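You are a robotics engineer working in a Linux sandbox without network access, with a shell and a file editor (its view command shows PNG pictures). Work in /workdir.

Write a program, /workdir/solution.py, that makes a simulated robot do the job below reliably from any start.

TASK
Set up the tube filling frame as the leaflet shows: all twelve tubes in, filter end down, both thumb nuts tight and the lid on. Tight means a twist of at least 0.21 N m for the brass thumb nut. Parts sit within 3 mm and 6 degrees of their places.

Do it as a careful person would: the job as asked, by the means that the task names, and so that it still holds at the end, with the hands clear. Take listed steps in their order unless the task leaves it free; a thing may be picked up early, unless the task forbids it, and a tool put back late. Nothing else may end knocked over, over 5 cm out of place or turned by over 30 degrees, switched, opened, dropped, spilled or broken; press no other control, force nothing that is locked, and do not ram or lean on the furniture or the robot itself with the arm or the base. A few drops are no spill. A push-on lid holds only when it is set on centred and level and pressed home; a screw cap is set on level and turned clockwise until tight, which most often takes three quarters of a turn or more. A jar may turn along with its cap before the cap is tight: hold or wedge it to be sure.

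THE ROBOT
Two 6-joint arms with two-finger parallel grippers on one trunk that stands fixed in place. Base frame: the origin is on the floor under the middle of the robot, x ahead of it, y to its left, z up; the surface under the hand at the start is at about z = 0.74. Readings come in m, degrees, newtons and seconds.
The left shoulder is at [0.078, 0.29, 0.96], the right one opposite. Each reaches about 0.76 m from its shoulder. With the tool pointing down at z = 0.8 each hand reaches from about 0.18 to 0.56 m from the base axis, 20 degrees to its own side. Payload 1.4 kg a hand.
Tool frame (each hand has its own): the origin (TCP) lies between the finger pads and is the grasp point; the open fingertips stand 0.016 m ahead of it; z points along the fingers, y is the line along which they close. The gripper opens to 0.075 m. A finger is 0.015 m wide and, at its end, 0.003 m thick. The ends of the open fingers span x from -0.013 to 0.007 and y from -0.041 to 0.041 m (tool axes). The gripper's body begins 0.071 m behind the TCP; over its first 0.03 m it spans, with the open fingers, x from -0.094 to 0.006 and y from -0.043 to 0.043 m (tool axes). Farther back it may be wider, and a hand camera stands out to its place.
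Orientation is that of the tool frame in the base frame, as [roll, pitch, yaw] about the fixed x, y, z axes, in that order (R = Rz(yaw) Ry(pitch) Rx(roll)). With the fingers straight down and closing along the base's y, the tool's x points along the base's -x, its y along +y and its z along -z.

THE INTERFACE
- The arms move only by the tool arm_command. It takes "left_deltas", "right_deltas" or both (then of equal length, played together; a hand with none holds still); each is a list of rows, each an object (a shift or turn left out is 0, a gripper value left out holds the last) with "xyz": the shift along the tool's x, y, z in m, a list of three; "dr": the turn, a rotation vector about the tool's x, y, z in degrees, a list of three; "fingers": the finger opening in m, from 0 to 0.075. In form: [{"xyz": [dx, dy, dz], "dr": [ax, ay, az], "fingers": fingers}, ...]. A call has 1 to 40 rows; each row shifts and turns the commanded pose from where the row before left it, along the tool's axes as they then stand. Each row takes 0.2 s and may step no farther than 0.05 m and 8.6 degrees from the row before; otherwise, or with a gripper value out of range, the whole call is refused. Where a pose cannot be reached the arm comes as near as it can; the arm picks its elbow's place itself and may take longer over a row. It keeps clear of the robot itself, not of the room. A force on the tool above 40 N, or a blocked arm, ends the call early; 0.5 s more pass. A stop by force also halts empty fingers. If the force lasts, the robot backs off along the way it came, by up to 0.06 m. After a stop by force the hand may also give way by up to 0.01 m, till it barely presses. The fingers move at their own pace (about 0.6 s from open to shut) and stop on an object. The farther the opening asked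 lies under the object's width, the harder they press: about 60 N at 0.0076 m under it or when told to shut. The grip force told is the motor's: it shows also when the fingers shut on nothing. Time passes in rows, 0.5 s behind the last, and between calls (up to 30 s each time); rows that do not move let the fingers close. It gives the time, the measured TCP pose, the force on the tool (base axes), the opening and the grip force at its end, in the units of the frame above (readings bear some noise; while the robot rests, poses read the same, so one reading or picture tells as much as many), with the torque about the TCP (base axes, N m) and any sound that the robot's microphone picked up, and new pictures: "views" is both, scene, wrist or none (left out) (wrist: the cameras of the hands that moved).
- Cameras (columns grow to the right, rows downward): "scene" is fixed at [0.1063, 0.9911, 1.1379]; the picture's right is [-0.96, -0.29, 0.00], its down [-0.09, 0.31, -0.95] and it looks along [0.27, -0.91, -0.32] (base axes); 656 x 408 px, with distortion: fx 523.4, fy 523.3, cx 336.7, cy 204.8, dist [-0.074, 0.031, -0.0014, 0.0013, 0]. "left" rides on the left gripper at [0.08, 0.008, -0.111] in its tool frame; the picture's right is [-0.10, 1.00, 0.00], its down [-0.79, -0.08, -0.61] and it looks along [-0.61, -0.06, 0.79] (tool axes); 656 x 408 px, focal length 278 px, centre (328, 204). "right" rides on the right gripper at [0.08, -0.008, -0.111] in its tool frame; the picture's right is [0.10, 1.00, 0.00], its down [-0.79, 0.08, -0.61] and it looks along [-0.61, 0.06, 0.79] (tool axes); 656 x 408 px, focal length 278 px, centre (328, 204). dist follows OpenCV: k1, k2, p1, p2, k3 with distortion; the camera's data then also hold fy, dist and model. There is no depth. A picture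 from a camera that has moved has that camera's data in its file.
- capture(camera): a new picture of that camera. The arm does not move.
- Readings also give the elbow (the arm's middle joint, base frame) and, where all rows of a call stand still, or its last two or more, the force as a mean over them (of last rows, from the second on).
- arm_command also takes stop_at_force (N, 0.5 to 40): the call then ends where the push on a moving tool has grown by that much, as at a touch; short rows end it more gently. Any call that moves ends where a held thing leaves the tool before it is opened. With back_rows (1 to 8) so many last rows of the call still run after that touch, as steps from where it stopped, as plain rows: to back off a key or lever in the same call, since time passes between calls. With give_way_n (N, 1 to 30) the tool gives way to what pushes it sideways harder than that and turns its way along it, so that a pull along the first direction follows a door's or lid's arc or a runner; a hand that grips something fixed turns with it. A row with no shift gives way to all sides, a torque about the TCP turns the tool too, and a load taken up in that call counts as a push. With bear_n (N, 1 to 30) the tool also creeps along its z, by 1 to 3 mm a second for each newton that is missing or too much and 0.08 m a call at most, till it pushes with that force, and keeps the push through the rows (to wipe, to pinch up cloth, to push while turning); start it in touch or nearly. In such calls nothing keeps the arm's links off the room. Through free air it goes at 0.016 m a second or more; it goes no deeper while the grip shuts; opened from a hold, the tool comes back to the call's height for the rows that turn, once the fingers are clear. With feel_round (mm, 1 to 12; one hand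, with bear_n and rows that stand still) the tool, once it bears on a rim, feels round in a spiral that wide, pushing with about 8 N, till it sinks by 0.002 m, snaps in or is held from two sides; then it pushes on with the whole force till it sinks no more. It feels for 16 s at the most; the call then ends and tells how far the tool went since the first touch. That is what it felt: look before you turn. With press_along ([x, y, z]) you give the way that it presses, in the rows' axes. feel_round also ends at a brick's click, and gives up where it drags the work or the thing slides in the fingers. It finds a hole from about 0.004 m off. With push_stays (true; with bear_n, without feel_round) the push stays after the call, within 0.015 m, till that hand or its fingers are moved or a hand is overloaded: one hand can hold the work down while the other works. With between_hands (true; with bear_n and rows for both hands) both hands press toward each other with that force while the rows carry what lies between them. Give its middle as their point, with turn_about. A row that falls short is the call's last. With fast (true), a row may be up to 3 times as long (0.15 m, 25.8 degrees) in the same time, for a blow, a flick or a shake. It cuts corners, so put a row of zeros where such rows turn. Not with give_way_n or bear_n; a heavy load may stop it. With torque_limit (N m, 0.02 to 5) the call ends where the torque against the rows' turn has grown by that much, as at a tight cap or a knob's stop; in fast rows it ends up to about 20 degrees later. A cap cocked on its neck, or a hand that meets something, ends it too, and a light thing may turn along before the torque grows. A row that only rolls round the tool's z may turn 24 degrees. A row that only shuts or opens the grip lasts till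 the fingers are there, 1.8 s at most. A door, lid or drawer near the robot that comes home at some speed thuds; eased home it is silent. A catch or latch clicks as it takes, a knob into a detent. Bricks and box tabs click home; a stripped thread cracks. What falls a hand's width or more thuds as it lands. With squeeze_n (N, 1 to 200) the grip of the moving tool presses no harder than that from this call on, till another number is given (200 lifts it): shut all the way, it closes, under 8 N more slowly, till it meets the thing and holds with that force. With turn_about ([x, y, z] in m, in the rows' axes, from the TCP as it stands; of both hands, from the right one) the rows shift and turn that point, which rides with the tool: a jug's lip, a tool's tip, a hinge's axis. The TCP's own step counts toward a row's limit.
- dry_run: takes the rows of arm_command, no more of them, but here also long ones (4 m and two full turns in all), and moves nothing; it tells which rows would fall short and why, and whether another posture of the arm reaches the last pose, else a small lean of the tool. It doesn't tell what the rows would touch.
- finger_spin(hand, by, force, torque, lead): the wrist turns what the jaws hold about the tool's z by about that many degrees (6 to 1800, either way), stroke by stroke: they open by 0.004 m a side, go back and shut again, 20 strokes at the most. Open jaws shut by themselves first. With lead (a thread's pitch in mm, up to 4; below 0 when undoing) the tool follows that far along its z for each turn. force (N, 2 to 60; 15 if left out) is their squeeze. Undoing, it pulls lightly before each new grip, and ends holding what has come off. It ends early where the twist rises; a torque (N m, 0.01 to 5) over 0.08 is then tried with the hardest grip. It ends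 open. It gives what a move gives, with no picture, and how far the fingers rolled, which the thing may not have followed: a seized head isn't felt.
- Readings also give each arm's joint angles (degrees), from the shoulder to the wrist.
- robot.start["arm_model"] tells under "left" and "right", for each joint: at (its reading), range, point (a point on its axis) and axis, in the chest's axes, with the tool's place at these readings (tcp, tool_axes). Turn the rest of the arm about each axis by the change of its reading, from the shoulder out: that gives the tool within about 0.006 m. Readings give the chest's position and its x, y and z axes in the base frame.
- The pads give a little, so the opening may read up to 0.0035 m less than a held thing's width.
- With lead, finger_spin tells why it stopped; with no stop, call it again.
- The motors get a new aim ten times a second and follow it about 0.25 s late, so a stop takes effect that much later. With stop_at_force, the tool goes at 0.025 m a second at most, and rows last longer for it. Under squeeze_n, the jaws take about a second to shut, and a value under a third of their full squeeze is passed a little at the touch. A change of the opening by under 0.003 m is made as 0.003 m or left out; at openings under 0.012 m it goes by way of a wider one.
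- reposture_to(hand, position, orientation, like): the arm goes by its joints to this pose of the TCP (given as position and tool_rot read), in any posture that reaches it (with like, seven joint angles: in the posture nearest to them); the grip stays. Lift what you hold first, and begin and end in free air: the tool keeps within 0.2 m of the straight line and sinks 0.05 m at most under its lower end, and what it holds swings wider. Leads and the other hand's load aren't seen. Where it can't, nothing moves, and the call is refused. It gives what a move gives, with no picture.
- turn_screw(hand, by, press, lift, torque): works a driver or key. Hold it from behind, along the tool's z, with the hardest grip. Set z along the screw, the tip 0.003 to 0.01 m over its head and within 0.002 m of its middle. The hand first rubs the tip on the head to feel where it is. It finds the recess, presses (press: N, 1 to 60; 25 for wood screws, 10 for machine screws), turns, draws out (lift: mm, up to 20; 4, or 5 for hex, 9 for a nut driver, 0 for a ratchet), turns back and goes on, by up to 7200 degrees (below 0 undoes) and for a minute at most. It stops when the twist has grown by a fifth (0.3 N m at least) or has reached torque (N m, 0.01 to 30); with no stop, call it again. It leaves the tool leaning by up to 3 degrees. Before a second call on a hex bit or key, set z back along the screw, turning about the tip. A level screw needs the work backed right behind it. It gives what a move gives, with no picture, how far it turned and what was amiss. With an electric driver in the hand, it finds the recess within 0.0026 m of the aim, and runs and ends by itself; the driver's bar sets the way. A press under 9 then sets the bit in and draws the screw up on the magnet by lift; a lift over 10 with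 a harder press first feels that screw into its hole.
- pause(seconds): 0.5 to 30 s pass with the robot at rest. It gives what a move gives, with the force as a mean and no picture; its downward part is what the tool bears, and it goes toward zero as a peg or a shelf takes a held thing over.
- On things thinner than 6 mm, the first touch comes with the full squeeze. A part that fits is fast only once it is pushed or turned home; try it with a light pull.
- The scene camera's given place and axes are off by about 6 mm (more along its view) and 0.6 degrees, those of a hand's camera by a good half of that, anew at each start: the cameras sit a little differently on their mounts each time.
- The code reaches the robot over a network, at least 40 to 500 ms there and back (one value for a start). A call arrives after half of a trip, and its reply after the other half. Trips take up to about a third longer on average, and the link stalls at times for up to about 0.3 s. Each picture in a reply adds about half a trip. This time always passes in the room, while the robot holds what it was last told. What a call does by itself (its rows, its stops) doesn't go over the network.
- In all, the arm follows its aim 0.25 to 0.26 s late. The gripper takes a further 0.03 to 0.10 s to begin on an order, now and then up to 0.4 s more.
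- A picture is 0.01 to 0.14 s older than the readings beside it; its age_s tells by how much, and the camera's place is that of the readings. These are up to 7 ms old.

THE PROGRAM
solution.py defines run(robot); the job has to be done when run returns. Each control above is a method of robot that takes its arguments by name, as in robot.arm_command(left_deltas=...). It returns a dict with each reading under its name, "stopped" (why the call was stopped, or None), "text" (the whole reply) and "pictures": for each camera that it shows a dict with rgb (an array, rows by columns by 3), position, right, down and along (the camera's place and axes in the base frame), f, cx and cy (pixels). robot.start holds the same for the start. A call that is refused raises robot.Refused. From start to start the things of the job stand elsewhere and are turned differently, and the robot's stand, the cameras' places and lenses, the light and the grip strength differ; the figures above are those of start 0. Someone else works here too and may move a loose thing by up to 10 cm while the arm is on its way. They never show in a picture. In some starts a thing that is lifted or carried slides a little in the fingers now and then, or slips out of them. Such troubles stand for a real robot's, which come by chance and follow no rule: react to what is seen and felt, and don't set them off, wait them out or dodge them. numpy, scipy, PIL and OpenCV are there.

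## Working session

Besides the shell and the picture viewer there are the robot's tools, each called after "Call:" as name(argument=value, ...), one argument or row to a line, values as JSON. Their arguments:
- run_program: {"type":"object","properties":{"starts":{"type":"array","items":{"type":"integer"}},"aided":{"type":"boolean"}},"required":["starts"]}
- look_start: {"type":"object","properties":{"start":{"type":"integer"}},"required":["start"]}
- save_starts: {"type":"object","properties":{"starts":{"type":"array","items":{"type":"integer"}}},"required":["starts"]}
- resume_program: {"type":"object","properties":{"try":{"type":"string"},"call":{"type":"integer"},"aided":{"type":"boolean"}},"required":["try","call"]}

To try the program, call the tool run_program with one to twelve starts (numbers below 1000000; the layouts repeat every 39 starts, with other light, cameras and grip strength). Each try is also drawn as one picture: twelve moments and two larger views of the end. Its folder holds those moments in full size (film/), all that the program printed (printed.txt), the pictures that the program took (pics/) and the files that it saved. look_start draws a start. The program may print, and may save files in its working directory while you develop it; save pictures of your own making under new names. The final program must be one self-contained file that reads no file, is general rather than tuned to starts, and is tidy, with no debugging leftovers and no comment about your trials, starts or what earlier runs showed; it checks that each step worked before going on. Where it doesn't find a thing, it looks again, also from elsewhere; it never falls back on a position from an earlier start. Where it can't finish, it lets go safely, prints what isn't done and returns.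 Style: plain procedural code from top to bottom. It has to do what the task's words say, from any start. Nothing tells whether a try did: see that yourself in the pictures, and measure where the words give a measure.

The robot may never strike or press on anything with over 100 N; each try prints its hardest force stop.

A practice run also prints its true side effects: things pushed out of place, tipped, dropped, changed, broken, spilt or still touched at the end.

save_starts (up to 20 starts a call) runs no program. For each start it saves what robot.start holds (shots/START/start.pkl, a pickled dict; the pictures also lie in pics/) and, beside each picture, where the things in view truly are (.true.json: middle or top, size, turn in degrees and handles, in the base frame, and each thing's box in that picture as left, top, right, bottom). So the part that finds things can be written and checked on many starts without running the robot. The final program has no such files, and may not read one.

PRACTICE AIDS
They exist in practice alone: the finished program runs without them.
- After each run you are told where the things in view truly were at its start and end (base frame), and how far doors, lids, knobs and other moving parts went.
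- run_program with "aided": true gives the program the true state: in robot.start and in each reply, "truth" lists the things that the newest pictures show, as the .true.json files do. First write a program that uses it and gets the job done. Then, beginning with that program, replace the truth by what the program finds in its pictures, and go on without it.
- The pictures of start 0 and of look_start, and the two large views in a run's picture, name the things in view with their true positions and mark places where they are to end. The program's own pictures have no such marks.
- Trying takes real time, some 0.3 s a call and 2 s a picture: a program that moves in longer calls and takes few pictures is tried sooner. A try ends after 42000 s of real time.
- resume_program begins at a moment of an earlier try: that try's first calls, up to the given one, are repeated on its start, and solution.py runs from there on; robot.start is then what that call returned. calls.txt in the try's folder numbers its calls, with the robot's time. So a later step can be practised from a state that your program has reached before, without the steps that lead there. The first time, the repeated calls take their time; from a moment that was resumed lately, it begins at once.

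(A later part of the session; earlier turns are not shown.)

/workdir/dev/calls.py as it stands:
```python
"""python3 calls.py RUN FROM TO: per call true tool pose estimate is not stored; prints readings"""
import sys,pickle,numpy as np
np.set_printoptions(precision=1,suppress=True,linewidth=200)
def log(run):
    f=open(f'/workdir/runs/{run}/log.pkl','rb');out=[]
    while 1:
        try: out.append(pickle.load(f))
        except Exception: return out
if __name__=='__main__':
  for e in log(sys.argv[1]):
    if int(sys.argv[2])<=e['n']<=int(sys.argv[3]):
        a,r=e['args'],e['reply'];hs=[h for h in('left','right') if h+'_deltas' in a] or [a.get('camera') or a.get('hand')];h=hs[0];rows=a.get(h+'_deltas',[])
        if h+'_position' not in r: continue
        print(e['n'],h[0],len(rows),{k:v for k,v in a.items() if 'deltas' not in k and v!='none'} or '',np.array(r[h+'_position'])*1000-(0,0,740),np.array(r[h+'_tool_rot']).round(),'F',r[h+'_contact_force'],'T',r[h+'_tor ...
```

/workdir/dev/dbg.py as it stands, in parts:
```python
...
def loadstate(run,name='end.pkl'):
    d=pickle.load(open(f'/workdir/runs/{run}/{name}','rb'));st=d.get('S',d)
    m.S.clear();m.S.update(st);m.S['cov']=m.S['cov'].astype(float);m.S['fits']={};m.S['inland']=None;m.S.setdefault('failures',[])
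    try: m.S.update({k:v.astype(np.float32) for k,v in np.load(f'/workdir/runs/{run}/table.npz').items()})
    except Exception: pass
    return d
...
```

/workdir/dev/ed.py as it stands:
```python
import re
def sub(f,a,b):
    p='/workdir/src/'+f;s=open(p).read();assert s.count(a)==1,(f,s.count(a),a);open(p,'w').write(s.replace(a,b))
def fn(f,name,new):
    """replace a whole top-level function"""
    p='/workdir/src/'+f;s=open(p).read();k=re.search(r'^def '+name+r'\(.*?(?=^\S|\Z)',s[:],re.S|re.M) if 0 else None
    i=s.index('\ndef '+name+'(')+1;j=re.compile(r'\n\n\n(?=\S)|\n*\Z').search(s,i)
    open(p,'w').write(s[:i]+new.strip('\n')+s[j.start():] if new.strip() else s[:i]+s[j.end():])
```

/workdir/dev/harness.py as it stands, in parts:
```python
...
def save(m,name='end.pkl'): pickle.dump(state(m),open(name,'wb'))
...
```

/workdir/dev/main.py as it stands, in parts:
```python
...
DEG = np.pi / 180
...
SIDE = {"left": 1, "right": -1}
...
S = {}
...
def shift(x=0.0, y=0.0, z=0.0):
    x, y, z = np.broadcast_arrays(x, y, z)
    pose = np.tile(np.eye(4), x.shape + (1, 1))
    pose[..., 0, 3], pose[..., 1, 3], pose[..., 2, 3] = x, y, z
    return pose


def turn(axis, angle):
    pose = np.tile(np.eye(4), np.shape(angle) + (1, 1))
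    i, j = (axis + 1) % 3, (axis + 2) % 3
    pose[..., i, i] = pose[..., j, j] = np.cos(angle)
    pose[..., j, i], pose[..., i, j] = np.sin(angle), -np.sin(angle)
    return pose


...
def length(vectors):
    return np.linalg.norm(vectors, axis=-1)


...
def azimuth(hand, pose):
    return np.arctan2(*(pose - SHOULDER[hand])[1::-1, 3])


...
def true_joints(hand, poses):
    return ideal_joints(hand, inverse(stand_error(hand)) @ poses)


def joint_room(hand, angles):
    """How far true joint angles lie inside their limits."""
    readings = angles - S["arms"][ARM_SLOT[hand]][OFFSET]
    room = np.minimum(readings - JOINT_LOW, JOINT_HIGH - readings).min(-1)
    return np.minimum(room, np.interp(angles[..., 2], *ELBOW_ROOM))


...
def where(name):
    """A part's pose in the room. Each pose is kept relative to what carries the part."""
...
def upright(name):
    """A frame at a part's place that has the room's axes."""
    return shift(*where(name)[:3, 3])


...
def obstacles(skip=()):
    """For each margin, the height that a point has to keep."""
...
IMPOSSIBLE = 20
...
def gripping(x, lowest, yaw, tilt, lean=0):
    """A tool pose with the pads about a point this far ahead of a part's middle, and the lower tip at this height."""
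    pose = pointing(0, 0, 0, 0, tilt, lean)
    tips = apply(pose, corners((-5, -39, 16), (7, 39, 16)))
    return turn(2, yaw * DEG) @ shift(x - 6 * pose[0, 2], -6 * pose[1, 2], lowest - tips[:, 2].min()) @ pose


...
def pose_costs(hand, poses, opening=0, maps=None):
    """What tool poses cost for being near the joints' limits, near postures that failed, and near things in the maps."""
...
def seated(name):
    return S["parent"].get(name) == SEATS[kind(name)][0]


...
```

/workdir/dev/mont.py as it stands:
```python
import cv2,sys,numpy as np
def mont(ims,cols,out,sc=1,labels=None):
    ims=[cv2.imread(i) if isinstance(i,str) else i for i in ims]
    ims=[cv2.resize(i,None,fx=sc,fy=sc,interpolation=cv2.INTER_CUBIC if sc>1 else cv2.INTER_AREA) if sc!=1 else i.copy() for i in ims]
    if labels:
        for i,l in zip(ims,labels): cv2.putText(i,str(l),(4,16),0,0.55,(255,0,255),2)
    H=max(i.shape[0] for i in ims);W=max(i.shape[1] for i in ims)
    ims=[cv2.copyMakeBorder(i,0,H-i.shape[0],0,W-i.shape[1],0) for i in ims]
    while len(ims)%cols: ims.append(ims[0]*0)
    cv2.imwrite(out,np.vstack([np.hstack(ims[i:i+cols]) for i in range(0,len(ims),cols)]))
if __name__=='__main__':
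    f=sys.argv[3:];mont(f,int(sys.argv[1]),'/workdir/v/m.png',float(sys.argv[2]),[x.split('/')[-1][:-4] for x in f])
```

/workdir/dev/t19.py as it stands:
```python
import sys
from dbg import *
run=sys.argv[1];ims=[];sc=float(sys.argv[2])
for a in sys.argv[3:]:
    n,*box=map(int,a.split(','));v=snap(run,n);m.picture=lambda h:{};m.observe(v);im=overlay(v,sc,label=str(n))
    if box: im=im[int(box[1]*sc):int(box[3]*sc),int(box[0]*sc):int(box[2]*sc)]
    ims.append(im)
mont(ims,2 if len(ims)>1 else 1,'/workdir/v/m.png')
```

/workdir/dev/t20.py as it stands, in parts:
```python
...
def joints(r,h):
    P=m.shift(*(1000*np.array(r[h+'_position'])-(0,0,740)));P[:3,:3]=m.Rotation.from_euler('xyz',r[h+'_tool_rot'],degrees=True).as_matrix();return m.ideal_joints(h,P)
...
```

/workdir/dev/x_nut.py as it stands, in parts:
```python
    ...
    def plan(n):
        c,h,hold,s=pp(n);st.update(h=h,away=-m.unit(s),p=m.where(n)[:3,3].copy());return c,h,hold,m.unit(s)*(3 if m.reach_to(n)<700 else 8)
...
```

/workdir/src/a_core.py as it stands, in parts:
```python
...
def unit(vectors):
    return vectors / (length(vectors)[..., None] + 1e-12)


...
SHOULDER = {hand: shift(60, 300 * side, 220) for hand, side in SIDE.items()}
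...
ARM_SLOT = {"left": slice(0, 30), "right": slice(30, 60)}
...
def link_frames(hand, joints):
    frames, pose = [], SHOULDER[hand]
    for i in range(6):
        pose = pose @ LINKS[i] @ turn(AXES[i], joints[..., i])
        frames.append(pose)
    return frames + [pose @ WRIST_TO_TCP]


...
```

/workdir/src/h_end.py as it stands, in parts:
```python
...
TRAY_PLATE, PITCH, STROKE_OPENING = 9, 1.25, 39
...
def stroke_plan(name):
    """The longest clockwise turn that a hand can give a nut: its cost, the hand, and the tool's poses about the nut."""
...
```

View /workdir/v/m.png

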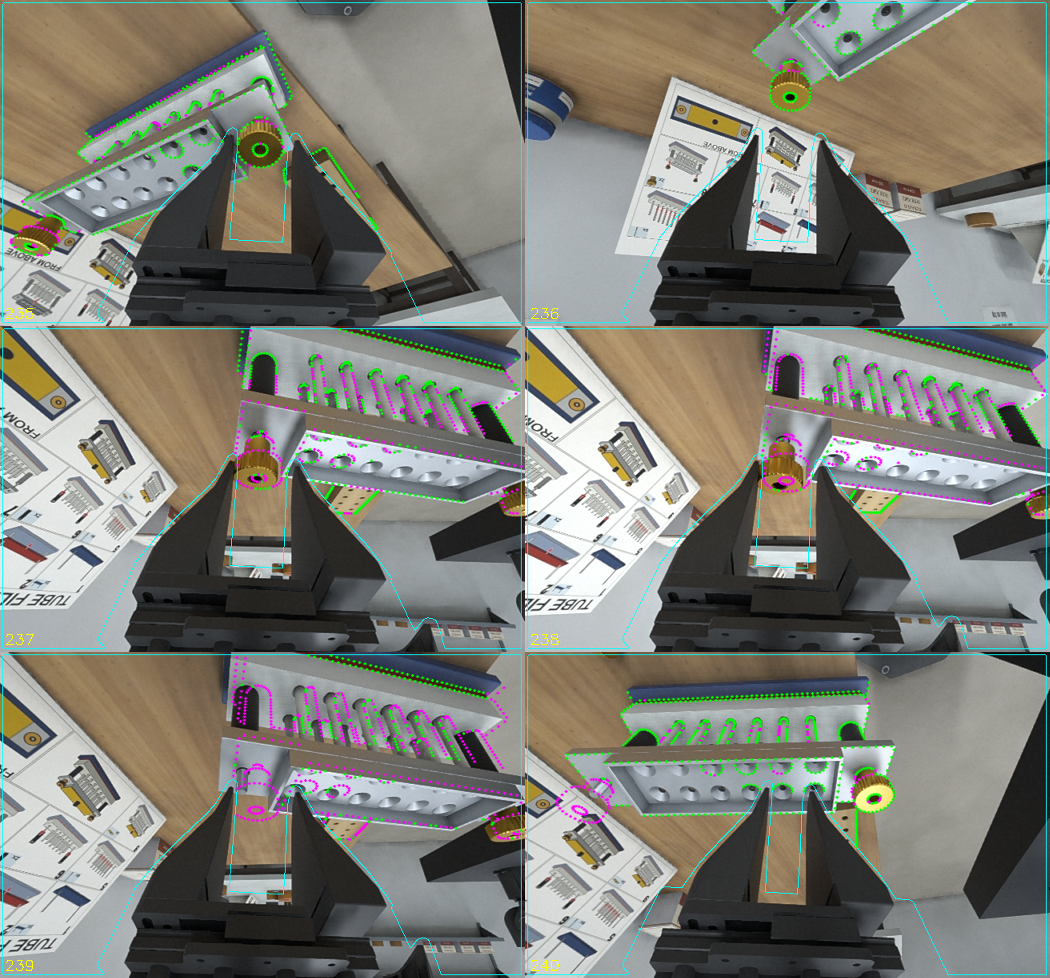

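```bash
cd /workdir/dev; export PYTHONPATH=.:$PYTHONPATH; sed -n 1,48p ../src/d_move.py; sed -n 68,138p ../src/d_move.py; cat t20.py; python3 t20.py 045_start241 722 734 | cut -c1-200
```

```text
# ---------------------------------------------------------------- moving

FRICTION = np.array([0.03, 0.22, 0.1, 0.4, 0.36, 0.45]) * DEG
STIFFNESS = np.array([80, 80, 80, 10, 10, 10])
ELBOW_SCATTER = 0.22 * DEG


def pointing(x, y, z, yaw, tilt=0, lean=0):
    """A tool pose with the fingers down, tilted away from the camera and leaning toward one finger (degrees)."""
    return shift(x, y, z) @ turn(2, yaw * DEG) @ turn(1, (180 - tilt) * DEG) @ turn(0, lean * DEG)


def control(name, **arguments):
    try:
        note_readings(getattr(S["robot"], name)(**arguments))
    except S["robot"].Refused as refusal:
        raise RuntimeError(f"the robot refuses: {refusal}") from refusal
    return S["reply"]


def command(hand, aims, fingers=None, look=False, **options):
    """Send rows that lead the commanded pose through these joint readings."""
    for start in range(0, len(aims), 40):
        poses = link_frames(hand, np.vstack([S["aim"][hand], aims[start:start + 40]]))[6]
        steps = [to_step(step) for step in inverse(poses[:-1]) @ poses[1:]]
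        rows = [dict(xyz=(step[3:] / 1000).round(7).tolist(), dr=(step[:3] / DEG).round(5).tolist()) for step in steps]
        if fingers is not None and start == 0:
            rows[0]["fingers"] = fingers / 1000
        views = "wrist" if look and start + 40 >= len(aims) else "none"
        reply = control("arm_command", **{hand + "_deltas": rows}, views=views, **options)
        S["aim"][hand] = aims[start:start + 40][-1]
        if reply["stopped"] or "out of reach" in reply["text"]:
            S["aim"][hand], S["slack"][hand], S["bias"][hand] = S["joints"][hand], np.zeros(6), np.zeros(6)
            if not reply["stopped"]:
                # as after a stop, make the commanded pose the measured one
                control("reposture_to", hand=hand, position=reply[hand + "_position"],
                        orientation=reply[hand + "_tool_rot"], like=reply[hand + "_joint angles"])
            if reply["stopped"] or np.any(np.round(steps, 6)):
                raise RuntimeError(reply["stopped"] or "out of reach")
    return picture(hand, reply["pictures"]) if look else None


def picture(hand, pictures=()):
    if hand not in pictures:
        pictures = S["robot"].capture(camera=hand)["pictures"]
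    return make_view(hand, pictures[hand])


    """Move through joint readings, the first being the present ones, aiming ahead of the joints' friction.

    The aim keeps its present offset from the readings, unless another is given for the end.
    """
    offset, slack, aims = S["aim"][hand] - S["slack"][hand] - readings[0], S["slack"][hand], []
    offsets = np.linspace(offset, offset if bias is None else bias, len(readings))
    for before, after, offset in zip(readings, readings[1:], offsets[1:]):
        slack = np.where(abs(after - before) > 0.01 * DEG, FRICTION * np.sign(after - before), slack)
        aims.append(after + offset + slack)
    S["slack"][hand] = slack
    return command(hand, np.array(aims + aims[-1:] * rest), **options)


def droop(hand, joints):
    """How far the aim has to lie beyond these readings to bear the hand's load."""
    return -gravity_torques(hand, joints, loads(hand)) / STIFFNESS


def learn_bias(hand):
    """At rest in free air, note how far the readings stay behind the aim."""
    lag = S["aim"][hand] - S["slack"][hand] - S["joints"][hand] - droop(hand, S["joints"][hand])
    S["bias"][hand] = (S["bias"][hand] + lag.clip(-3 * DEG, 3 * DEG)) / 2


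def follow(hand, legs, speeds=40, afresh=False, **options):
    """Move along legs of true joint angles at so many mm a row. Afresh, the aim sheds what a touch has added."""
    angles = np.vstack([legs[0][:1]] + [timed(hand, *each) for each in zip(legs, np.broadcast_to(speeds, len(legs)))])
    if joint_room(hand, angles).min() < min(-4 * DEG, joint_room(hand, angles[0]) - 3 * DEG):
        raise RuntimeError(f"the {hand} arm can't reach there")
    readings = np.array([readings_at(hand, each) for each in angles])
    return drive(hand, readings, S["bias"][hand] + droop(hand, readings[-1]) if afresh else None, **options)


def slide(hand, goal, speed=12, **options):
    """Move the tool straight to a pose."""
    return follow(hand, [straight(hand, tool(hand), goal)], speed, **options)


def travel(hand, goal, opening=None, look=False):
    """Move the tool to a pose by a free way, slowly near things. The fingers change their opening only in free air."""
    legs = route(hand, goal, S["opening"][hand] if opening is None else max(opening, S["opening"][hand]))
    legs = [(leg, speed) for leg, speed in zip(legs, [24] + [30 if children(hand) else 42] * (len(legs) - 2) + [16])
            if abs(leg[-1] - leg[0]).max() > 0.02 * DEG]
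    if opening is not None and abs(opening - S["opening"][hand]) > 2 and len(legs) > 1:
        follow(hand, *zip(legs.pop(0)), rest=0)
    if not legs:
        return set_fingers(hand, opening, look=look)
    view = follow(hand, *zip(*legs), True, rest=2, fingers=opening, look=look)
    learn_bias(hand)
    return view


def rise(hand, look=False):
    """Take the hand and its load up into free air."""
    return travel(hand, above(hand, tool(hand), S["opening"][hand]), look=look)


def levers(hand, point):
    """How a point of the tool moves with each joint."""
    pose, jacobian = true_tool(hand, S["joints"][hand])
    twists = jacobian[:, ARM_SLOT[hand]][:, OFFSET]
    return np.cross(twists[:3].T, apply(pose, point)).T + twists[3:]


def bear(hand, force, point=(0, 0, 0)):
    """Stay in place and push with a force in N, by aiming as far beyond as the soft joints give."""
    joints = S["joints"][hand]
    bias = S["bias"][hand] + droop(hand, joints) + force @ levers(hand, point) / 1000 / STIFFNESS
    drive(hand, np.tile(joints, (6, 1)), bias)


import sys
from dbg import *
from calls import log
def joints(r,h):
    P=m.shift(*(1000*np.array(r[h+'_position'])-(0,0,740)));P[:3,:3]=m.Rotation.from_euler('xyz',r[h+'_tool_rot'],degrees=True).as_matrix();return m.ideal_joints(h,P)
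if __name__=='__main__':
  L=log(sys.argv[1]);h=sys.argv[2]
  for a,b in zip(sys.argv[3::2],sys.argv[4::2]):
    for i,e in enumerate(L[:-1]):
        if int(a)<=e['n']<=int(b) and h+'_deltas' in e['args']:
            aim=L[i+1]['aim'][h];q=joints(e['reply'],h);q0=joints([x for x in L[:i] if h+'_position' in x['reply']][-1]['reply'],h)
            print(e['n'],len(e['args'][h+'_deltas']),'daim',(aim-e['aim'][h])/m.DEG,'dq',(q-q0)/m.DEG,'aim-q',(aim-q)/m.DEG)
```

```bash
cd /workdir/dev; export PYTHONPATH=.:$PYTHONPATH; cat > t73.py <<'E'
import sys
from dbg import *
from calls import log
from t20 import joints
np.set_printoptions(precision=2,suppress=True,linewidth=200)
L=log(sys.argv[1]);h=sys.argv[2]
for i,e in enumerate(L[:-1]):
    if int(sys.argv[3])<=e['n']<=int(sys.argv[4]) and h+'_deltas' in e['args']:
        aim=L[i+1]['aim'][h];q=joints(e['reply'],h);q0=joints([x for x in L[:i] if h+'_position' in x['reply']][-1]['reply'],h)
        print(e['n'],'q',q[:4]/m.DEG,'daim',((aim-e['aim'][h])/m.DEG)[:4],'dq',((q-q0)/m.DEG)[:4],'aim-q',((aim-q)/m.DEG)[:4],e['reply'][h+'_joint angles'][:5])
E
python3 t73.py 045_start241 right 719 735; grep -n "LIMITS\|def joint_room" -A3 ../src/a_core.py | head -30;  sed -n 418,436p ../runs/045_start241/trace.txt | cut -c1-150; grep -n " tow " ../runs/045_start241/trace.txt
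```

```text
719 q [23.66 44.05 54.32 50.32] daim [-0.04 -2.1  10.06 -8.12] dq [-0.04 -1.31  9.64 -7.83] aim-q [-0.21  0.11 -0.07  1.21] [23.7, 44.1, 0.0, 54.3, 50.4]
720 q [23.59 43.62 55.2  49.96] daim [-0.1  -0.13  0.24  0.  ] dq [-0.07 -0.43  0.88 -0.36] aim-q [-0.24  0.41 -0.71  1.57] [23.6, 43.7, 0.0, 55.1, 50.0]
721 q [23.61 43.64 57.81 47.13] daim [ 0.15 -0.32  3.25 -3.12] dq [ 0.02  0.02  2.6  -2.83] aim-q [-0.11  0.07 -0.06  1.28] [23.6, 43.7, 0.0, 57.7, 47.2]
722 q [20.41 54.73 36.16 68.27] daim [ -3.26  11.82 -21.72  22.2 ] dq [ -3.2   11.08 -21.64  21.14] aim-q [-0.17  0.81 -0.13  2.34] [20.4, 54.8, 0.0, 36.1, 68.3]
723 q [20.31 56.21 33.59 69.68] daim [-0.14  0.29 -0.56  0.  ] dq [-0.09  1.49 -2.57  1.41] aim-q [-0.22 -0.39  1.87  0.93] [20.3, 56.2, 0.0, 33.6, 69.7]
724 q [20.24 55.92 34.82 68.25] daim [0. 0. 0. 0.] dq [-0.08 -0.29  1.24 -1.43] aim-q [-0.14 -0.1   0.64  2.37] [20.2, 55.9, 0.0, 34.8, 68.3]
725 q [26.83 53.68 37.79 66.21] daim [ 6.58 -0.85  0.77  0.28] dq [ 6.59 -2.24  2.97 -2.04] aim-q [-0.15  1.3  -1.56  4.68] [26.8, 53.8, 0.0, 37.5, 66.4]
726 q [26.74 54.66 35.76 69.02] daim [0. 0. 0. 0.] dq [-0.08  0.98 -2.03  2.82] aim-q [-0.07  0.31  0.47  1.87] [26.8, 54.7, 0.0, 35.7, 69.0]
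727 q [20.34 55.07 36.29 67.75] daim [-6.47  0.26  0.6  -0.78] dq [-6.4   0.41  0.53 -1.28] aim-q [-0.14  0.16  0.54  2.36] [20.4, 55.0, 0.0, 36.5, 67.6]
728 q [20.34 54.87 35.54 68.57] daim [-0.   -0.5  -0.25  0.  ] dq [-0.   -0.2  -0.76  0.83] aim-q [-0.13 -0.14  1.04  1.53] [20.3, 54.7, 0.0, 35.8, 68.4]
729 q [20.38 56.06 34.5  68.85] daim [-0.06  1.04 -0.5   0.  ] dq [ 0.04  1.19 -1.04  0.27] aim-q [-0.23 -0.29  1.57  1.26] [20.4, 56.0, 0.0, 34.6, 68.8]
730 q [20.31 55.88 33.69 69.43] daim [-0.12 -0.76  0.39  0.  ] dq [-0.06 -0.18 -0.82  0.58] aim-q [-0.28 -0.87  2.78  0.68] [20.3, 55.8, 0.0, 33.9, 69.3]
731 q [20.19 55.32 36.72 67.87] daim [-0.07  0.64  0.17  0.  ] dq [-0.12 -0.56  3.03 -1.56] aim-q [-0.23  0.33 -0.08  2.24] [20.2, 55.3, 0.0, 36.8, 67.8]
732 q [20.3  55.08 34.2  69.16] daim [ 0.11 -0.87 -0.4   0.  ] dq [ 0.11 -0.24 -2.51  1.29] aim-q [-0.23 -0.3   2.04  0.94] [20.3, 55.0, 0.0, 34.4, 69.0]
733 q [20.28 54.77 35.69 67.72] daim [0. 0. 0. 0.] dq [-0.02 -0.31  1.49 -1.44] aim-q [-0.22  0.01  0.55  2.39] [20.3, 54.7, 0.0, 35.9, 67.6]
734 q [26.57 54.11 37.79 64.85] daim [6.61 0.78 0.07 0.64] dq [ 6.29 -0.67  2.1  -2.87] aim-q [ 0.11  1.45 -1.48  5.89] [26.6, 54.2, 0.0, 37.7, 65.0]
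735 q [26.77 55.03 37.48 67.62] daim [0. 0. 0. 0.] dq [ 0.2   0.93 -0.31  2.77] aim-q [-0.09  0.52 -1.18  3.12] [26.8, 55.0, 0.0, 37.5, 67.6]
188:def joint_room(hand, angles):
189-    """How far true joint angles lie inside their limits."""
190-    readings = angles - S["arms"][ARM_SLOT[hand]][OFFSET]
191-    room = np.minimum(readings - JOINT_LOW, JOINT_HIGH - readings).min(-1)
c511 p185 t1049    tow tray 112 [-1.  0.] #17
c513 p186 t1056      see r 1 bad:  
c516 p186 t1062     haul right [-195.    0.] False
c526 p186 t1081      = None open 0.0 G 0.0 F [-2.9, -2.0, 1.3] T [0.03, -0.07, 0.09]
c528 p187 t1085      see r 9 bad:  
c528 p187 t1085   pick right tray (<1,-0,19>,<1,-0,19>)
c530 p189 t1090     see r 2 bad:  
c532 p189 t1095    grip right tray
c533 p189 t1097     = None open 55.9 grip 56.3 F [-9.9, 1.1, -0.7] T [0.04, -0.06, -0.01]
c535 p189 t1101      ! stopped in row 7 (right hand): the force on the tool passed its limit at 40 N 
c535 p189 t1101    RAISE stopped in row 7 (right hand): the force on the tool passed its limit 
c535 p189 t1101   PRINT Trying again: stopped in row 7 (right hand): the f
c535 p189 t1101   recover
c537 p189 t1103   put_in_frame right tray
c539 p190 t1115    detect ({}) nut 1 [ 607.  -189.8] 130 (<-15,0,9>,<-13,-7,9>,<-8,-13,9>,<-0,-15,9>)
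c539 p190 t1115     = 0
c539 p190 t1115     see r 3 bad: nut1  held tray ok [457.4 -55.9 191.1]
c539 p190 t1115    watch_over right tray <0,0,125>
c540 p191 t1120      see l 19 bad: nut1  held tray ok [457.2 -56.1 190.4]
3:c17 p16 t63    tow base 112 [-1.  0.] #9
11:c32 p18 t109    tow base 112 [-0.5  0.9] #3
19:c45 p20 t141    tow base -112 [-0.3 -1. ] #5
38:c74 p26 t210    tow pad -112 [-1.   0.3] #19
418:c511 p185 t1049    tow tray 112 [-1.  0.] #17
```

```bash
cd /workdir/dev; export PYTHONPATH=.:$PYTHONPATH; grep -n "^JOINT_LOW\|^JOINT_HIGH" -A1 ../src/a_core.py; sed -n 188,194p ../src/a_core.py; cat > t74.py <<'E'
"""small moves: miss of the tool against the elbow's angle"""
import sys,glob,os
from dbg import *
from calls import log
from t20 import joints
np.set_printoptions(precision=2,suppress=True,linewidth=200)
D=[]
for run in sorted(glob.glob('/workdir/runs/04[015]_*')):
    L=log(os.path.basename(run));last={}
    for i,e in enumerate(L[:-1]):
        for h in m.SIDE:
            if h+'_position' not in e['reply']: continue
            q=joints(e['reply'],h);a=e['args']
            if h+'_deltas' in a and len(a[h+'_deltas'])<=2 and h in last and 'fingers' not in a[h+'_deltas'][0] and not e['reply']['stopped']:
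                da=(L[i+1]['aim'][h]-L[i+1]['slack'][h])-(e['aim'][h]-e['slack'][h])
                f=lambda x:m.link_frames(h,x)[6][:3,3]
                miss=f(q)-f(last[h]+da);rad=m.unit((f(q)-m.SHOULDER[h][:3,3])*(1,1,0))
                D.append((q[2]/m.DEG,miss@rad,miss[2],(q-last[h]-da)[2]/m.DEG,(q-last[h]-da)[1]/m.DEG))
            last[h]=q
D=np.array(D);np.save('/tmp/D.npy',D)
for lo,hi in ((0,30),(30,35),(35,40),(40,45),(45,50),(50,55),(55,60),(60,70),(70,90),(90,150)):
    d=D[(D[:,0]>=lo)&(D[:,0]<hi)];print(lo,hi,len(d),'rms radial,z,elbow,shoulder',np.sqrt((d[:,1:]**2).mean(0)) if len(d) else '')
E
python3 t74.py
```

```text
98:JOINT_LOW = np.array([-125, -80, -90, -84, -84, -113]) * DEG
99-# near the straight arm a degree of the elbow gives little reach, so there it counts for less room
--
101:JOINT_HIGH = np.array([125, 112, 165, 84, 84, 113]) * DEG
102-LINK_MASSES = [(1, (0, 0, 130), 1.4), (2, (-50, 0, 120), 1.0), (3, (20, 0, 50), 0.45), (4, (0, 0, 30), 0.4),
def joint_room(hand, angles):
    """How far true joint angles lie inside their limits."""
    readings = angles - S["arms"][ARM_SLOT[hand]][OFFSET]
    room = np.minimum(readings - JOINT_LOW, JOINT_HIGH - readings).min(-1)
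    return np.minimum(room, np.interp(angles[..., 2], *ELBOW_ROOM))


0 30 4 rms radial,z,elbow,shoulder [6.34 6.65 2.56 1.07]
30 35 44 rms radial,z,elbow,shoulder [3.01 5.34 1.15 0.66]
35 40 93 rms radial,z,elbow,shoulder [2.08 4.03 0.87 0.58]
40 45 264 rms radial,z,elbow,shoulder [1.84 4.04 0.66 0.52]
45 50 496 rms radial,z,elbow,shoulder [1.57 3.65 0.61 0.52]
50 55 584 rms radial,z,elbow,shoulder [1.58 3.47 0.55 0.5 ]
55 60 455 rms radial,z,elbow,shoulder [1.44 3.18 0.47 0.46]
60 70 771 rms radial,z,elbow,shoulder [1.39 2.98 0.4  0.44]
70 90 1723 rms radial,z,elbow,shoulder [1.28 2.69 0.34 0.42]
90 150 1409 rms radial,z,elbow,shoulder [1.44 2.45 0.31 0.45]
```

```bash
cd /workdir/dev; export PYTHONPATH=.:$PYTHONPATH; python3 calls.py 045_start241 529 538 | cut -c1-200; python3 t73.py 045_start241 right 532 537; python3 t19.py 045_start241 0.7 187 188 189 190;  sed -n 99,100p ../src/a_core.py
```

```text
529 r 15 {'views': 'wrist'} [ 582.8 -318.2  116. ] [176.  14. 155.] F [-8.7, 0.4, -0.5] T [0.0, -0.03, 0.06] o74.8 0.1 
531 r 11  [ 601.6 -321.9   39.6] [177.  14. 155.] F [5.4, -1.5, -0.4] T [0.03, 0.04, 0.02] o74.8 0.0 
532 r 6  [ 601.2 -323.4   28.1] [177.  14. 155.] F [6.2, -0.8, -0.9] T [-0.07, 0.05, -0.03] o74.8 0.1 
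533 r 6 {'squeeze_n': 200} [ 602.9 -322.2   29. ] [176.  14. 155.] F [-9.9, 1.1, -0.7] T [0.04, -0.06, -0.01] o55.9 56.3 
534 r 5  [ 609.3 -323.1   59.4] [175.  16. 155.] F [-5.9, 0.8, -4.3] T [-0.04, -0.09, -0.04] o55.9 55.6 
535 r 7 {'views': 'wrist'} [ 592.8 -322.9  121.5] [176.  15. 155.] F [10.0, -0.1, -5.7] T [0.0, 0.02, -0.02] o55.9 56.5 stopped in row 7 (right hand): the force
536 r 2  [ 600.9 -323.   130.9] [175.  17. 155.] F [-8.3, 1.1, -4.5] T [0.02, -0.13, 0.0] o55.9 55.5 
537 l 2  [369.5  25.6 210.6] [-174.   46.   95.] F [0.8, -0.1, 0.2] T [-0.03, 0.0, 0.01] o0.0 0.1 
538 l 22  [229.6 431.2 277.1] [-178.   -3. -143.] F [1.8, 1.6, 0.4] T [-0.05, -0.06, -0.04] o0.0 0.1 
532 q [-3.56 72.52 37.55 55.74] daim [-0.12  0.01  2.64 -3.01] dq [-0.19  0.36  1.91 -2.33] aim-q [-0.03 -0.97  1.66 -1.29] [-3.6, 72.6, 0.0, 37.5, 55.8]
533 q [-3.48 72.   38.45 54.76] daim [0. 0. 0. 0.] dq [ 0.08 -0.52  0.9  -0.98] aim-q [-0.12 -0.45  0.76 -0.31] [-3.5, 72.0, 0.0, 38.5, 54.7]
534 q [-3.57 70.22 35.25 57.96] daim [-0.01 -2.24 -3.03  3.02] dq [-0.1  -1.78 -3.2   3.2 ] aim-q [-0.03 -0.91  0.93 -0.49] [-3.5, 70.3, 0.0, 35.2, 58.0]
535 q [-3.65 64.88 31.51 68.24] daim [-0.04 -4.43 -4.68 10.77] dq [-0.07 -5.34 -3.74 10.28] aim-q [0. 0. 0. 0.] [-3.6, 64.7, 0.0, 31.8, 68.0]
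536 q [-3.62 64.65 30.07 67.64] daim [0. 0. 0. 0.] dq [ 0.03 -0.23 -1.44 -0.6 ] aim-q [-0.03  0.23  1.44  0.6 ] [-3.6, 64.6, 0.0, 30.2, 67.5]
# near the straight arm a degree of the elbow gives little reach, so there it counts for less room
ELBOW_ROOM = np.array([(-60, 14, 22, 31.5, 52, 165), (-120, -5.5, -4, 0, 16, 129)]) * DEG
```

View /workdir/v/m.png

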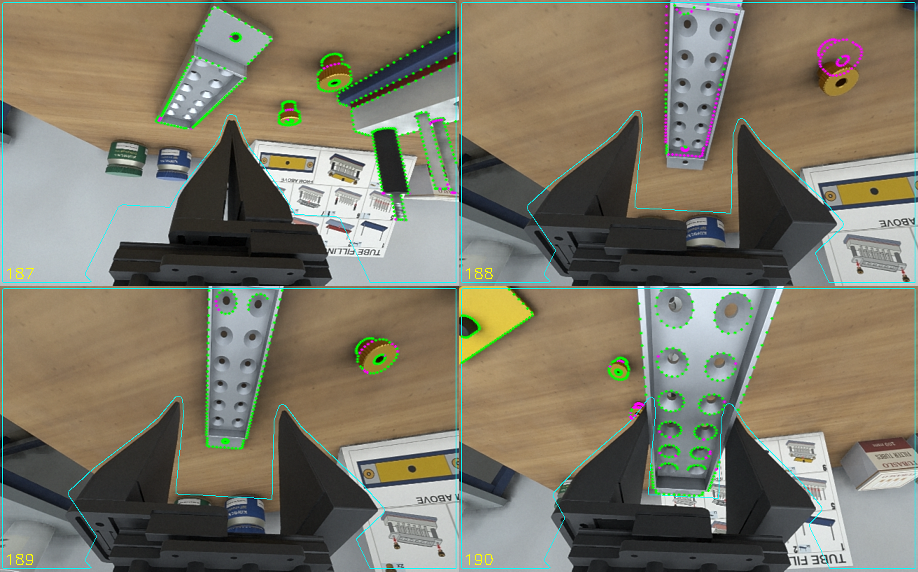

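```bash
cd /workdir/dev; export PYTHONPATH=.:$PYTHONPATH; cat > t75.py <<'E'
"""stroke plans at the end states"""
import sys,glob,os,build
from dbg import *
for run in sorted(glob.glob('/workdir/runs/04[015]_*')):
    run=os.path.basename(run);loadstate(run,'end.pkl');S=m.S;S.update(failures=[])
    if not all(n in S['pose'] and m.seated(n) for n in m.NUTS): continue
    if m.seated('lid'): S['parent']['lid']=None;S['pose']['lid']=m.shift(0,0,-900)
    o=[]
    for n in m.NUTS:
        c,h,t=m.stroke_plan(n);a=m.true_joints(h,m.upright(n)@t)[:,2]/m.DEG
        o.append(f"{h[0]} R{m.length((m.where(n)-m.SHOULDER[h])[:2,3]):.0f} n{len(t)} t{np.degrees(np.arccos(-t[0][2,2])):.0f} e{a.min():.0f}")
    print(run[9:],*o,end=' | ')
E
python3 t75.py; python3 - <<'E'
import ed
ed.fn('h_end.py','stroke_plan','''def stroke_plan(name):
    """The longest clockwise turn that a hand can give a nut: its cost, the hand, and the tool's poses about the nut.

    A nearly straight arm holds its height badly, so it is only used where nothing else will do.
    """
    maps, centre, plans = obstacles([name]), upright(name), [(np.inf, None, None)]
    for hand, tilt, (least_bend, toll) in itertools.product(SIDE, (0, 8, 16, 25, 35, 45), ((47, 0), (41, 1), (0, 3))):
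        tools = turn(2, azimuth(hand, centre) + np.arange(100, -101, -5) * DEG) @ gripping(-2, 16.5, 0, tilt)
        angles = true_joints(hand, centre @ tools)
        good = ((pose_costs(hand, centre @ tools, STROKE_OPENING, maps) < IMPOSSIBLE)
                & (joint_room(hand, angles) > 3 * DEG) & (angles[:, 2] > least_bend * DEG))
        tools = tools[max(np.split(np.arange(len(good)), np.flatnonzero(~good)), key=len)[1:]]
        if len(tools) > 6 and pose_costs(hand, shift(0, 0, 40) @ centre @ tools[len(tools) // 2]) < IMPOSSIBLE:
            plans.append((30 / len(tools) + tilt / 40 + toll, hand, tools))
    return min(plans, key=lambda plan: plan[0])
''')
E
echo; echo NEW; python3 t75.py
```

```text
195 l R368 n40 t0 e79 l R467 n38 t16 e51 | 197 l R397 n40 t0 e68 l R322 n40 t0 e96 | 200 l R421 n40 t8 e71 l R494 n27 t16 e41 | 201 r R406 n40 t0 e64 r R360 n40 t0 e84 | 203 r R324 n40 t0 e94 l R519 n25 t25 e38 | 204 r R322 n40 t0 e94 l R434 n40 t8 e67 | 206 l R402 n40 t8 e77 l R444 n40 t8 e58 | 208 l R253 n40 t0 e112 l R474 n35 t16 e47 | 210 l R335 n40 t0 e90 l R479 n33 t16 e46 | 212 r R412 n40 t0 e63 l R412 n40 t0 e61 | 213 l R309 n40 t0 e99 l R445 n40 t8 e61 | 214 r R346 n40 t0 e85 l R496 n26 t16 e36 | 216 l R332 n40 t0 e92 l R486 n31 t16 e45 | 218 r R342 n40 t0 e88 r R490 n27 t16 e43 | 219 l R409 n40 t8 e76 l R435 n40 t8 e64 | 222 l R425 n40 t8 e69 l R497 n29 t25 e42 | 223 r R302 n40 t0 e100 l R455 n40 t8 e54 | 225 l R420 n40 t8 e72 l R502 n29 t25 e40 | 227 r R332 n40 t0 e91 l R406 n40 t0 e64 | 231 r R432 n40 t8 e69 l R451 n37 t16 e58 | 233 l R363 n40 t0 e82 l R362 n40 t0 e82 | 237 r R388 n40 t0 e73 l R451 n40 t8 e54 | 241 r R393 n40 t0 e72 r R532 n27 t35 e41 | 244 r R336 n40 t0 e89 l R464 n40 t8 e50 | 248 r R417 n40 t8 e72 l R363 n40 t0 e80 | 250 l R276 n40 t0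 e106 l R493 n27 t16 e36 | 256 r R389 n40 t0 e71 l R445 n40 t8 e59 | 268 l R350 n40 t0 e84 l R437 n40 t8 e62 | 270 l R447 n40 t8 e57 r R452 n40 t8 e60 | 274 l R478 n35 t16 e46 l R324 n40 t0 e94 | 
NEW
195 l R368 n40 t0 e79 l R467 n38 t16 e51 | 197 l R397 n40 t0 e68 l R322 n40 t0 e96 | 200 l R421 n40 t8 e71 l R494 n29 t25 e48 | 201 r R406 n40 t0 e64 r R360 n40 t0 e84 | 203 r R324 n40 t0 e94 l R519 n26 t35 e48 | 204 r R322 n40 t0 e94 l R434 n40 t8 e67 | 206 l R402 n40 t8 e77 l R444 n40 t8 e58 | 208 l R253 n40 t0 e112 l R474 n34 t16 e47 | 210 l R335 n40 t0 e90 l R479 n31 t16 e48 | 212 r R412 n40 t0 e63 l R412 n40 t0 e61 | 213 l R309 n40 t0 e99 l R445 n40 t8 e61 | 214 r R346 n40 t0 e85 l R496 n27 t25 e49 | 216 l R332 n40 t0 e92 l R486 n29 t16 e47 | 218 r R342 n40 t0 e88 r R490 n29 t25 e50 | 219 l R409 n40 t8 e76 l R435 n40 t8 e64 | 222 l R425 n40 t8 e69 l R497 n25 t25 e50 | 223 r R302 n40 t0 e100 l R455 n40 t8 e54 | 225 l R420 n40 t8 e72 l R502 n25 t25 e49 | 227 r R332 n40 t0 e91 l R406 n40 t0 e64 | 231 r R432 n40 t8 e69 l R451 n37 t16 e58 | 233 l R363 n40 t0 e82 l R362 n40 t0 e82 | 237 r R388 n40 t0 e73 l R451 n40 t8 e54 | 241 r R393 n40 t0 e72 r R532 n25 t35 e48 | 244 r R336 n40 t0 e89 l R464 n40 t8 e50 | 248 r R417 n40 t8 e72 l R363 n40 t0 e80 | 250 l R276 n40 t0 e106 l R493 n27 t25 e49 | 256 r R389 n40 t0 e71 l R445 n40 t8 e59 | 268 l R350 n40 t0 e84 l R437 n40 t8 e62 | 270 l R447 n40 t8 e57 r R452 n40 t8 e60 | 274 l R478 n33 t16 e48 l R324 n40 t0 e94 | 
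```

```bash
cd /workdir/dev; export PYTHONPATH=.:$PYTHONPATH; sed -n 104,187p ../src/a_core.py; cat > t76.py <<'E'
import sys,glob,os,build
from dbg import *
o=[]
for run in sorted(glob.glob('/workdir/runs/04[015]_*')):
    run=os.path.basename(run);loadstate(run,'end.pkl');S=m.S
    o.append([S['arms'][m.ARM_SLOT[h]][m.OFFSET]/m.DEG for h in m.SIDE])
    if '241' in run: print(np.round(o[-1],1))
o=np.array(o).reshape(-1,6);print(o.mean(0).round(1),o.std(0).round(1),o.min(0).round(1),o.max(0).round(1))
E
python3 t76.py
```

```text
OFFSET, SAG, STAND, MOUNT, PLAY = (slice(i, i + 6) for i in range(0, 30, 6))
ARM_SLOT = {"left": slice(0, 30), "right": slice(30, 60)}
PLAY_SPREAD = np.array([0.08, 0.07, 0.07, 0.14, 0.14, 0.22]) * DEG
ARM_MEAN = np.r_[np.array([0, 0.3, 0, 0, 0, 0, 0, 0.04, 0.04, 0.65, 0.9, 0.3, 0, -0.85, 0]) * DEG, np.zeros(15)]
ARM_SPREAD = np.r_[np.array([1, 0.6, 0.8, 3, 2, 3, 0.01, 0.04, 0.04, 0.3, 0.4, 0.3]) * DEG,
                   spread(0.3, (8, 5, 3)), spread(0.35, 4), PLAY_SPREAD]


def azimuth(hand, pose):
    return np.arctan2(*(pose - SHOULDER[hand])[1::-1, 3])


def link_frames(hand, joints):
    frames, pose = [], SHOULDER[hand]
    for i in range(6):
        pose = pose @ LINKS[i] @ turn(AXES[i], joints[..., i])
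        frames.append(pose)
    return frames + [pose @ WRIST_TO_TCP]


def ideal_joints(hand, pose):
    """Joint angles of a faultless arm for tool poses. Out of reach, the elbow's angle falls on below its range."""
    wrist = inverse(SHOULDER[hand]) @ pose @ inverse(WRIST_TO_TCP)
    pan = np.arctan2(wrist[..., 1, 3], wrist[..., 0, 3])
    local = turn(2, -pan) @ wrist
    pitch = np.arctan2(local[..., 0, 2], local[..., 2, 2]) % (2 * np.pi)
    out, up = local[..., 0, 3] - 20 - 74 * np.sin(pitch), local[..., 2, 3] - 74 * np.cos(pitch)
    upper, fore = 264, np.hypot(60, 245)
    cosine = (out ** 2 + up ** 2 - upper ** 2 - fore ** 2) / (2 * upper * fore)
    bend = np.arccos(cosine.clip(-1, 1))
    shoulder = np.arctan2(out, up) - np.arctan2(fore * np.sin(bend), upper + fore * np.cos(bend))
    elbow = bend + np.arctan2(60, 245) - np.maximum(cosine - 1, 0)
    return np.stack([pan, shoulder, elbow, pitch - shoulder - elbow, -np.arcsin(local[..., 1, 2].clip(-1, 1)),
                     np.arctan2(local[..., 1, 0], local[..., 1, 1])], -1)


def gravity_torques(hand, joints, masses):
    frames, torques = link_frames(hand, joints), np.zeros(6)
    origins, axes = np.array(frames)[:6, :3, 3], np.array(frames)[range(6), :3, AXES]
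    for link, point, mass in masses:
        levers = apply(frames[link], point) - origins
        torques[:link + 1] += 0.00981 * mass * (levers[:, 0] * axes[:, 1] - levers[:, 1] * axes[:, 0])[:link + 1]
    return torques


def loads(hand):
    return [(6, S["pose"][name][:3, 3], MASS[kind(name)]) for name in children(hand)]


def weight_torques(hand, joints):
    return gravity_torques(hand, joints, LINK_MASSES + loads(hand))


def stand_error(hand):
    return SHOULDER[hand] @ to_pose(S["arms"][ARM_SLOT[hand]][STAND]) @ inverse(SHOULDER[hand])


def true_tool(hand, joints):
    """The tool's true pose at these joint readings, and how it depends on the filter's state."""
    errors, torques, stand = S["arms"][ARM_SLOT[hand]], weight_torques(hand, joints), stand_error(hand)
    frames = [stand @ f for f in link_frames(hand, joints + errors[OFFSET] + errors[SAG] * torques + errors[PLAY])]
    axes = np.array([frames[i][:3, AXES[i]] for i in range(6)])
    twists = np.c_[axes, np.cross([f[:3, 3] for f in frames[:6]], axes)].T
    jacobian = np.zeros((6, len(S["cov"])))
    jacobian[:, ARM_SLOT[hand]] = np.c_[twists, twists * torques, adjoint(SHOULDER[hand]), np.zeros((6, 6)), twists]
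    return frames[6], jacobian


def true_camera(view):
    hand = view["hand"]
    pose, jacobian = true_tool(hand, view["joints"])
    pose = pose @ S["mount"][hand] @ to_pose(S["arms"][ARM_SLOT[hand]][MOUNT])
    jacobian[:, ARM_SLOT[hand]][:, MOUNT] = adjoint(pose)
    return pose, jacobian


def tool(hand):
    return true_tool(hand, S["joints"][hand])[0]


def true_joints(hand, poses):
    return ideal_joints(hand, inverse(stand_error(hand)) @ poses)


[[-1.2  0.3 -0.1 -3.5 -2.4  0.1]
 [-0.4  0.9 -0.6  6.7  1.4 -0.1]]
[ 0.1  0.4 -0.   0.1  0.1 -0. ] [0.6 0.3 0.4 2.5 1.3 2. ] [-1.4 -0.1 -1.5 -4.5 -2.8 -6.6] [1.2 1.2 0.8 6.7 2.5 4.9]
```

```bash
cd /workdir/dev; export PYTHONPATH=.:$PYTHONPATH; grep -c "least_bend" ../src/h_end.py main.py; cat > t77.py <<'E'
"""height of the hand in nut strokes, against the plan"""
import sys,glob,os
from dbg import *
from calls import log
from t20 import joints
D=[]
for run in sorted(glob.glob('/workdir/runs/04[015]_*')):
    L=log(os.path.basename(run));prev=None;k=0
    for i,e in enumerate(L[:-1]):
        a=e['args']
        if a.get('torque_limit') and len(list(a.values())[0])>8:
            h='left' if 'left_deltas' in a else 'right';z=lambda j:1000*L[j]['reply'][h+'_position'][2]
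            if h+'_position' not in L[i-2]['reply']: continue
            D.append((joints(L[i-1]['reply'],h)[2]/m.DEG,z(i-1)-z(i-2),z(i)-z(i-1),z(i+1)-z(i),e['reply'][h+'_contact_force'][2]))
D=np.array(D)
for lo,hi in ((0,42),(42,50),(50,60),(60,75),(75,150)):
    d=D[(D[:,0]>=lo)&(D[:,0]<hi)];print(lo,hi,len(d),'dz at grip, in swing, at release, Fz: mean',d[:,1:].mean(0).round(1),'sd',d[:,1:].std(0).round(1),'max',d[:,1:].max(0).round(1))
E
python3 t77.py
```

```text
../src/h_end.py:2
main.py:2
0 42 59 dz at grip, in swing, at release, Fz: mean [-0.7  0.8  0.4 -0.7] sd [1.5 2.2 2.3 3.3] max [ 3.   5.8  6.4 10. ]
42 50 145 dz at grip, in swing, at release, Fz: mean [-0.2 -0.5  0.  -0.1] sd [1.1 0.9 1.4 2.8] max [ 2.7  2.5  4.1 10.4]
50 60 78 dz at grip, in swing, at release, Fz: mean [-0.5 -0.2  0.3 -0.4] sd [1.2 1.3 1.3 3.1] max [2.2 5.9 5.  6.4]
60 75 158 dz at grip, in swing, at release, Fz: mean [ 0.2 -0.3  0.   0. ] sd [0.7 1.1 0.7 2.1] max [2.1 1.9 3.2 5.3]
75 150 395 dz at grip, in swing, at release, Fz: mean [0.1 0.6 0.1 0.3] sd [0.6 2.  0.7 1.7] max [2.5 5.1 4.1 5.4]
```

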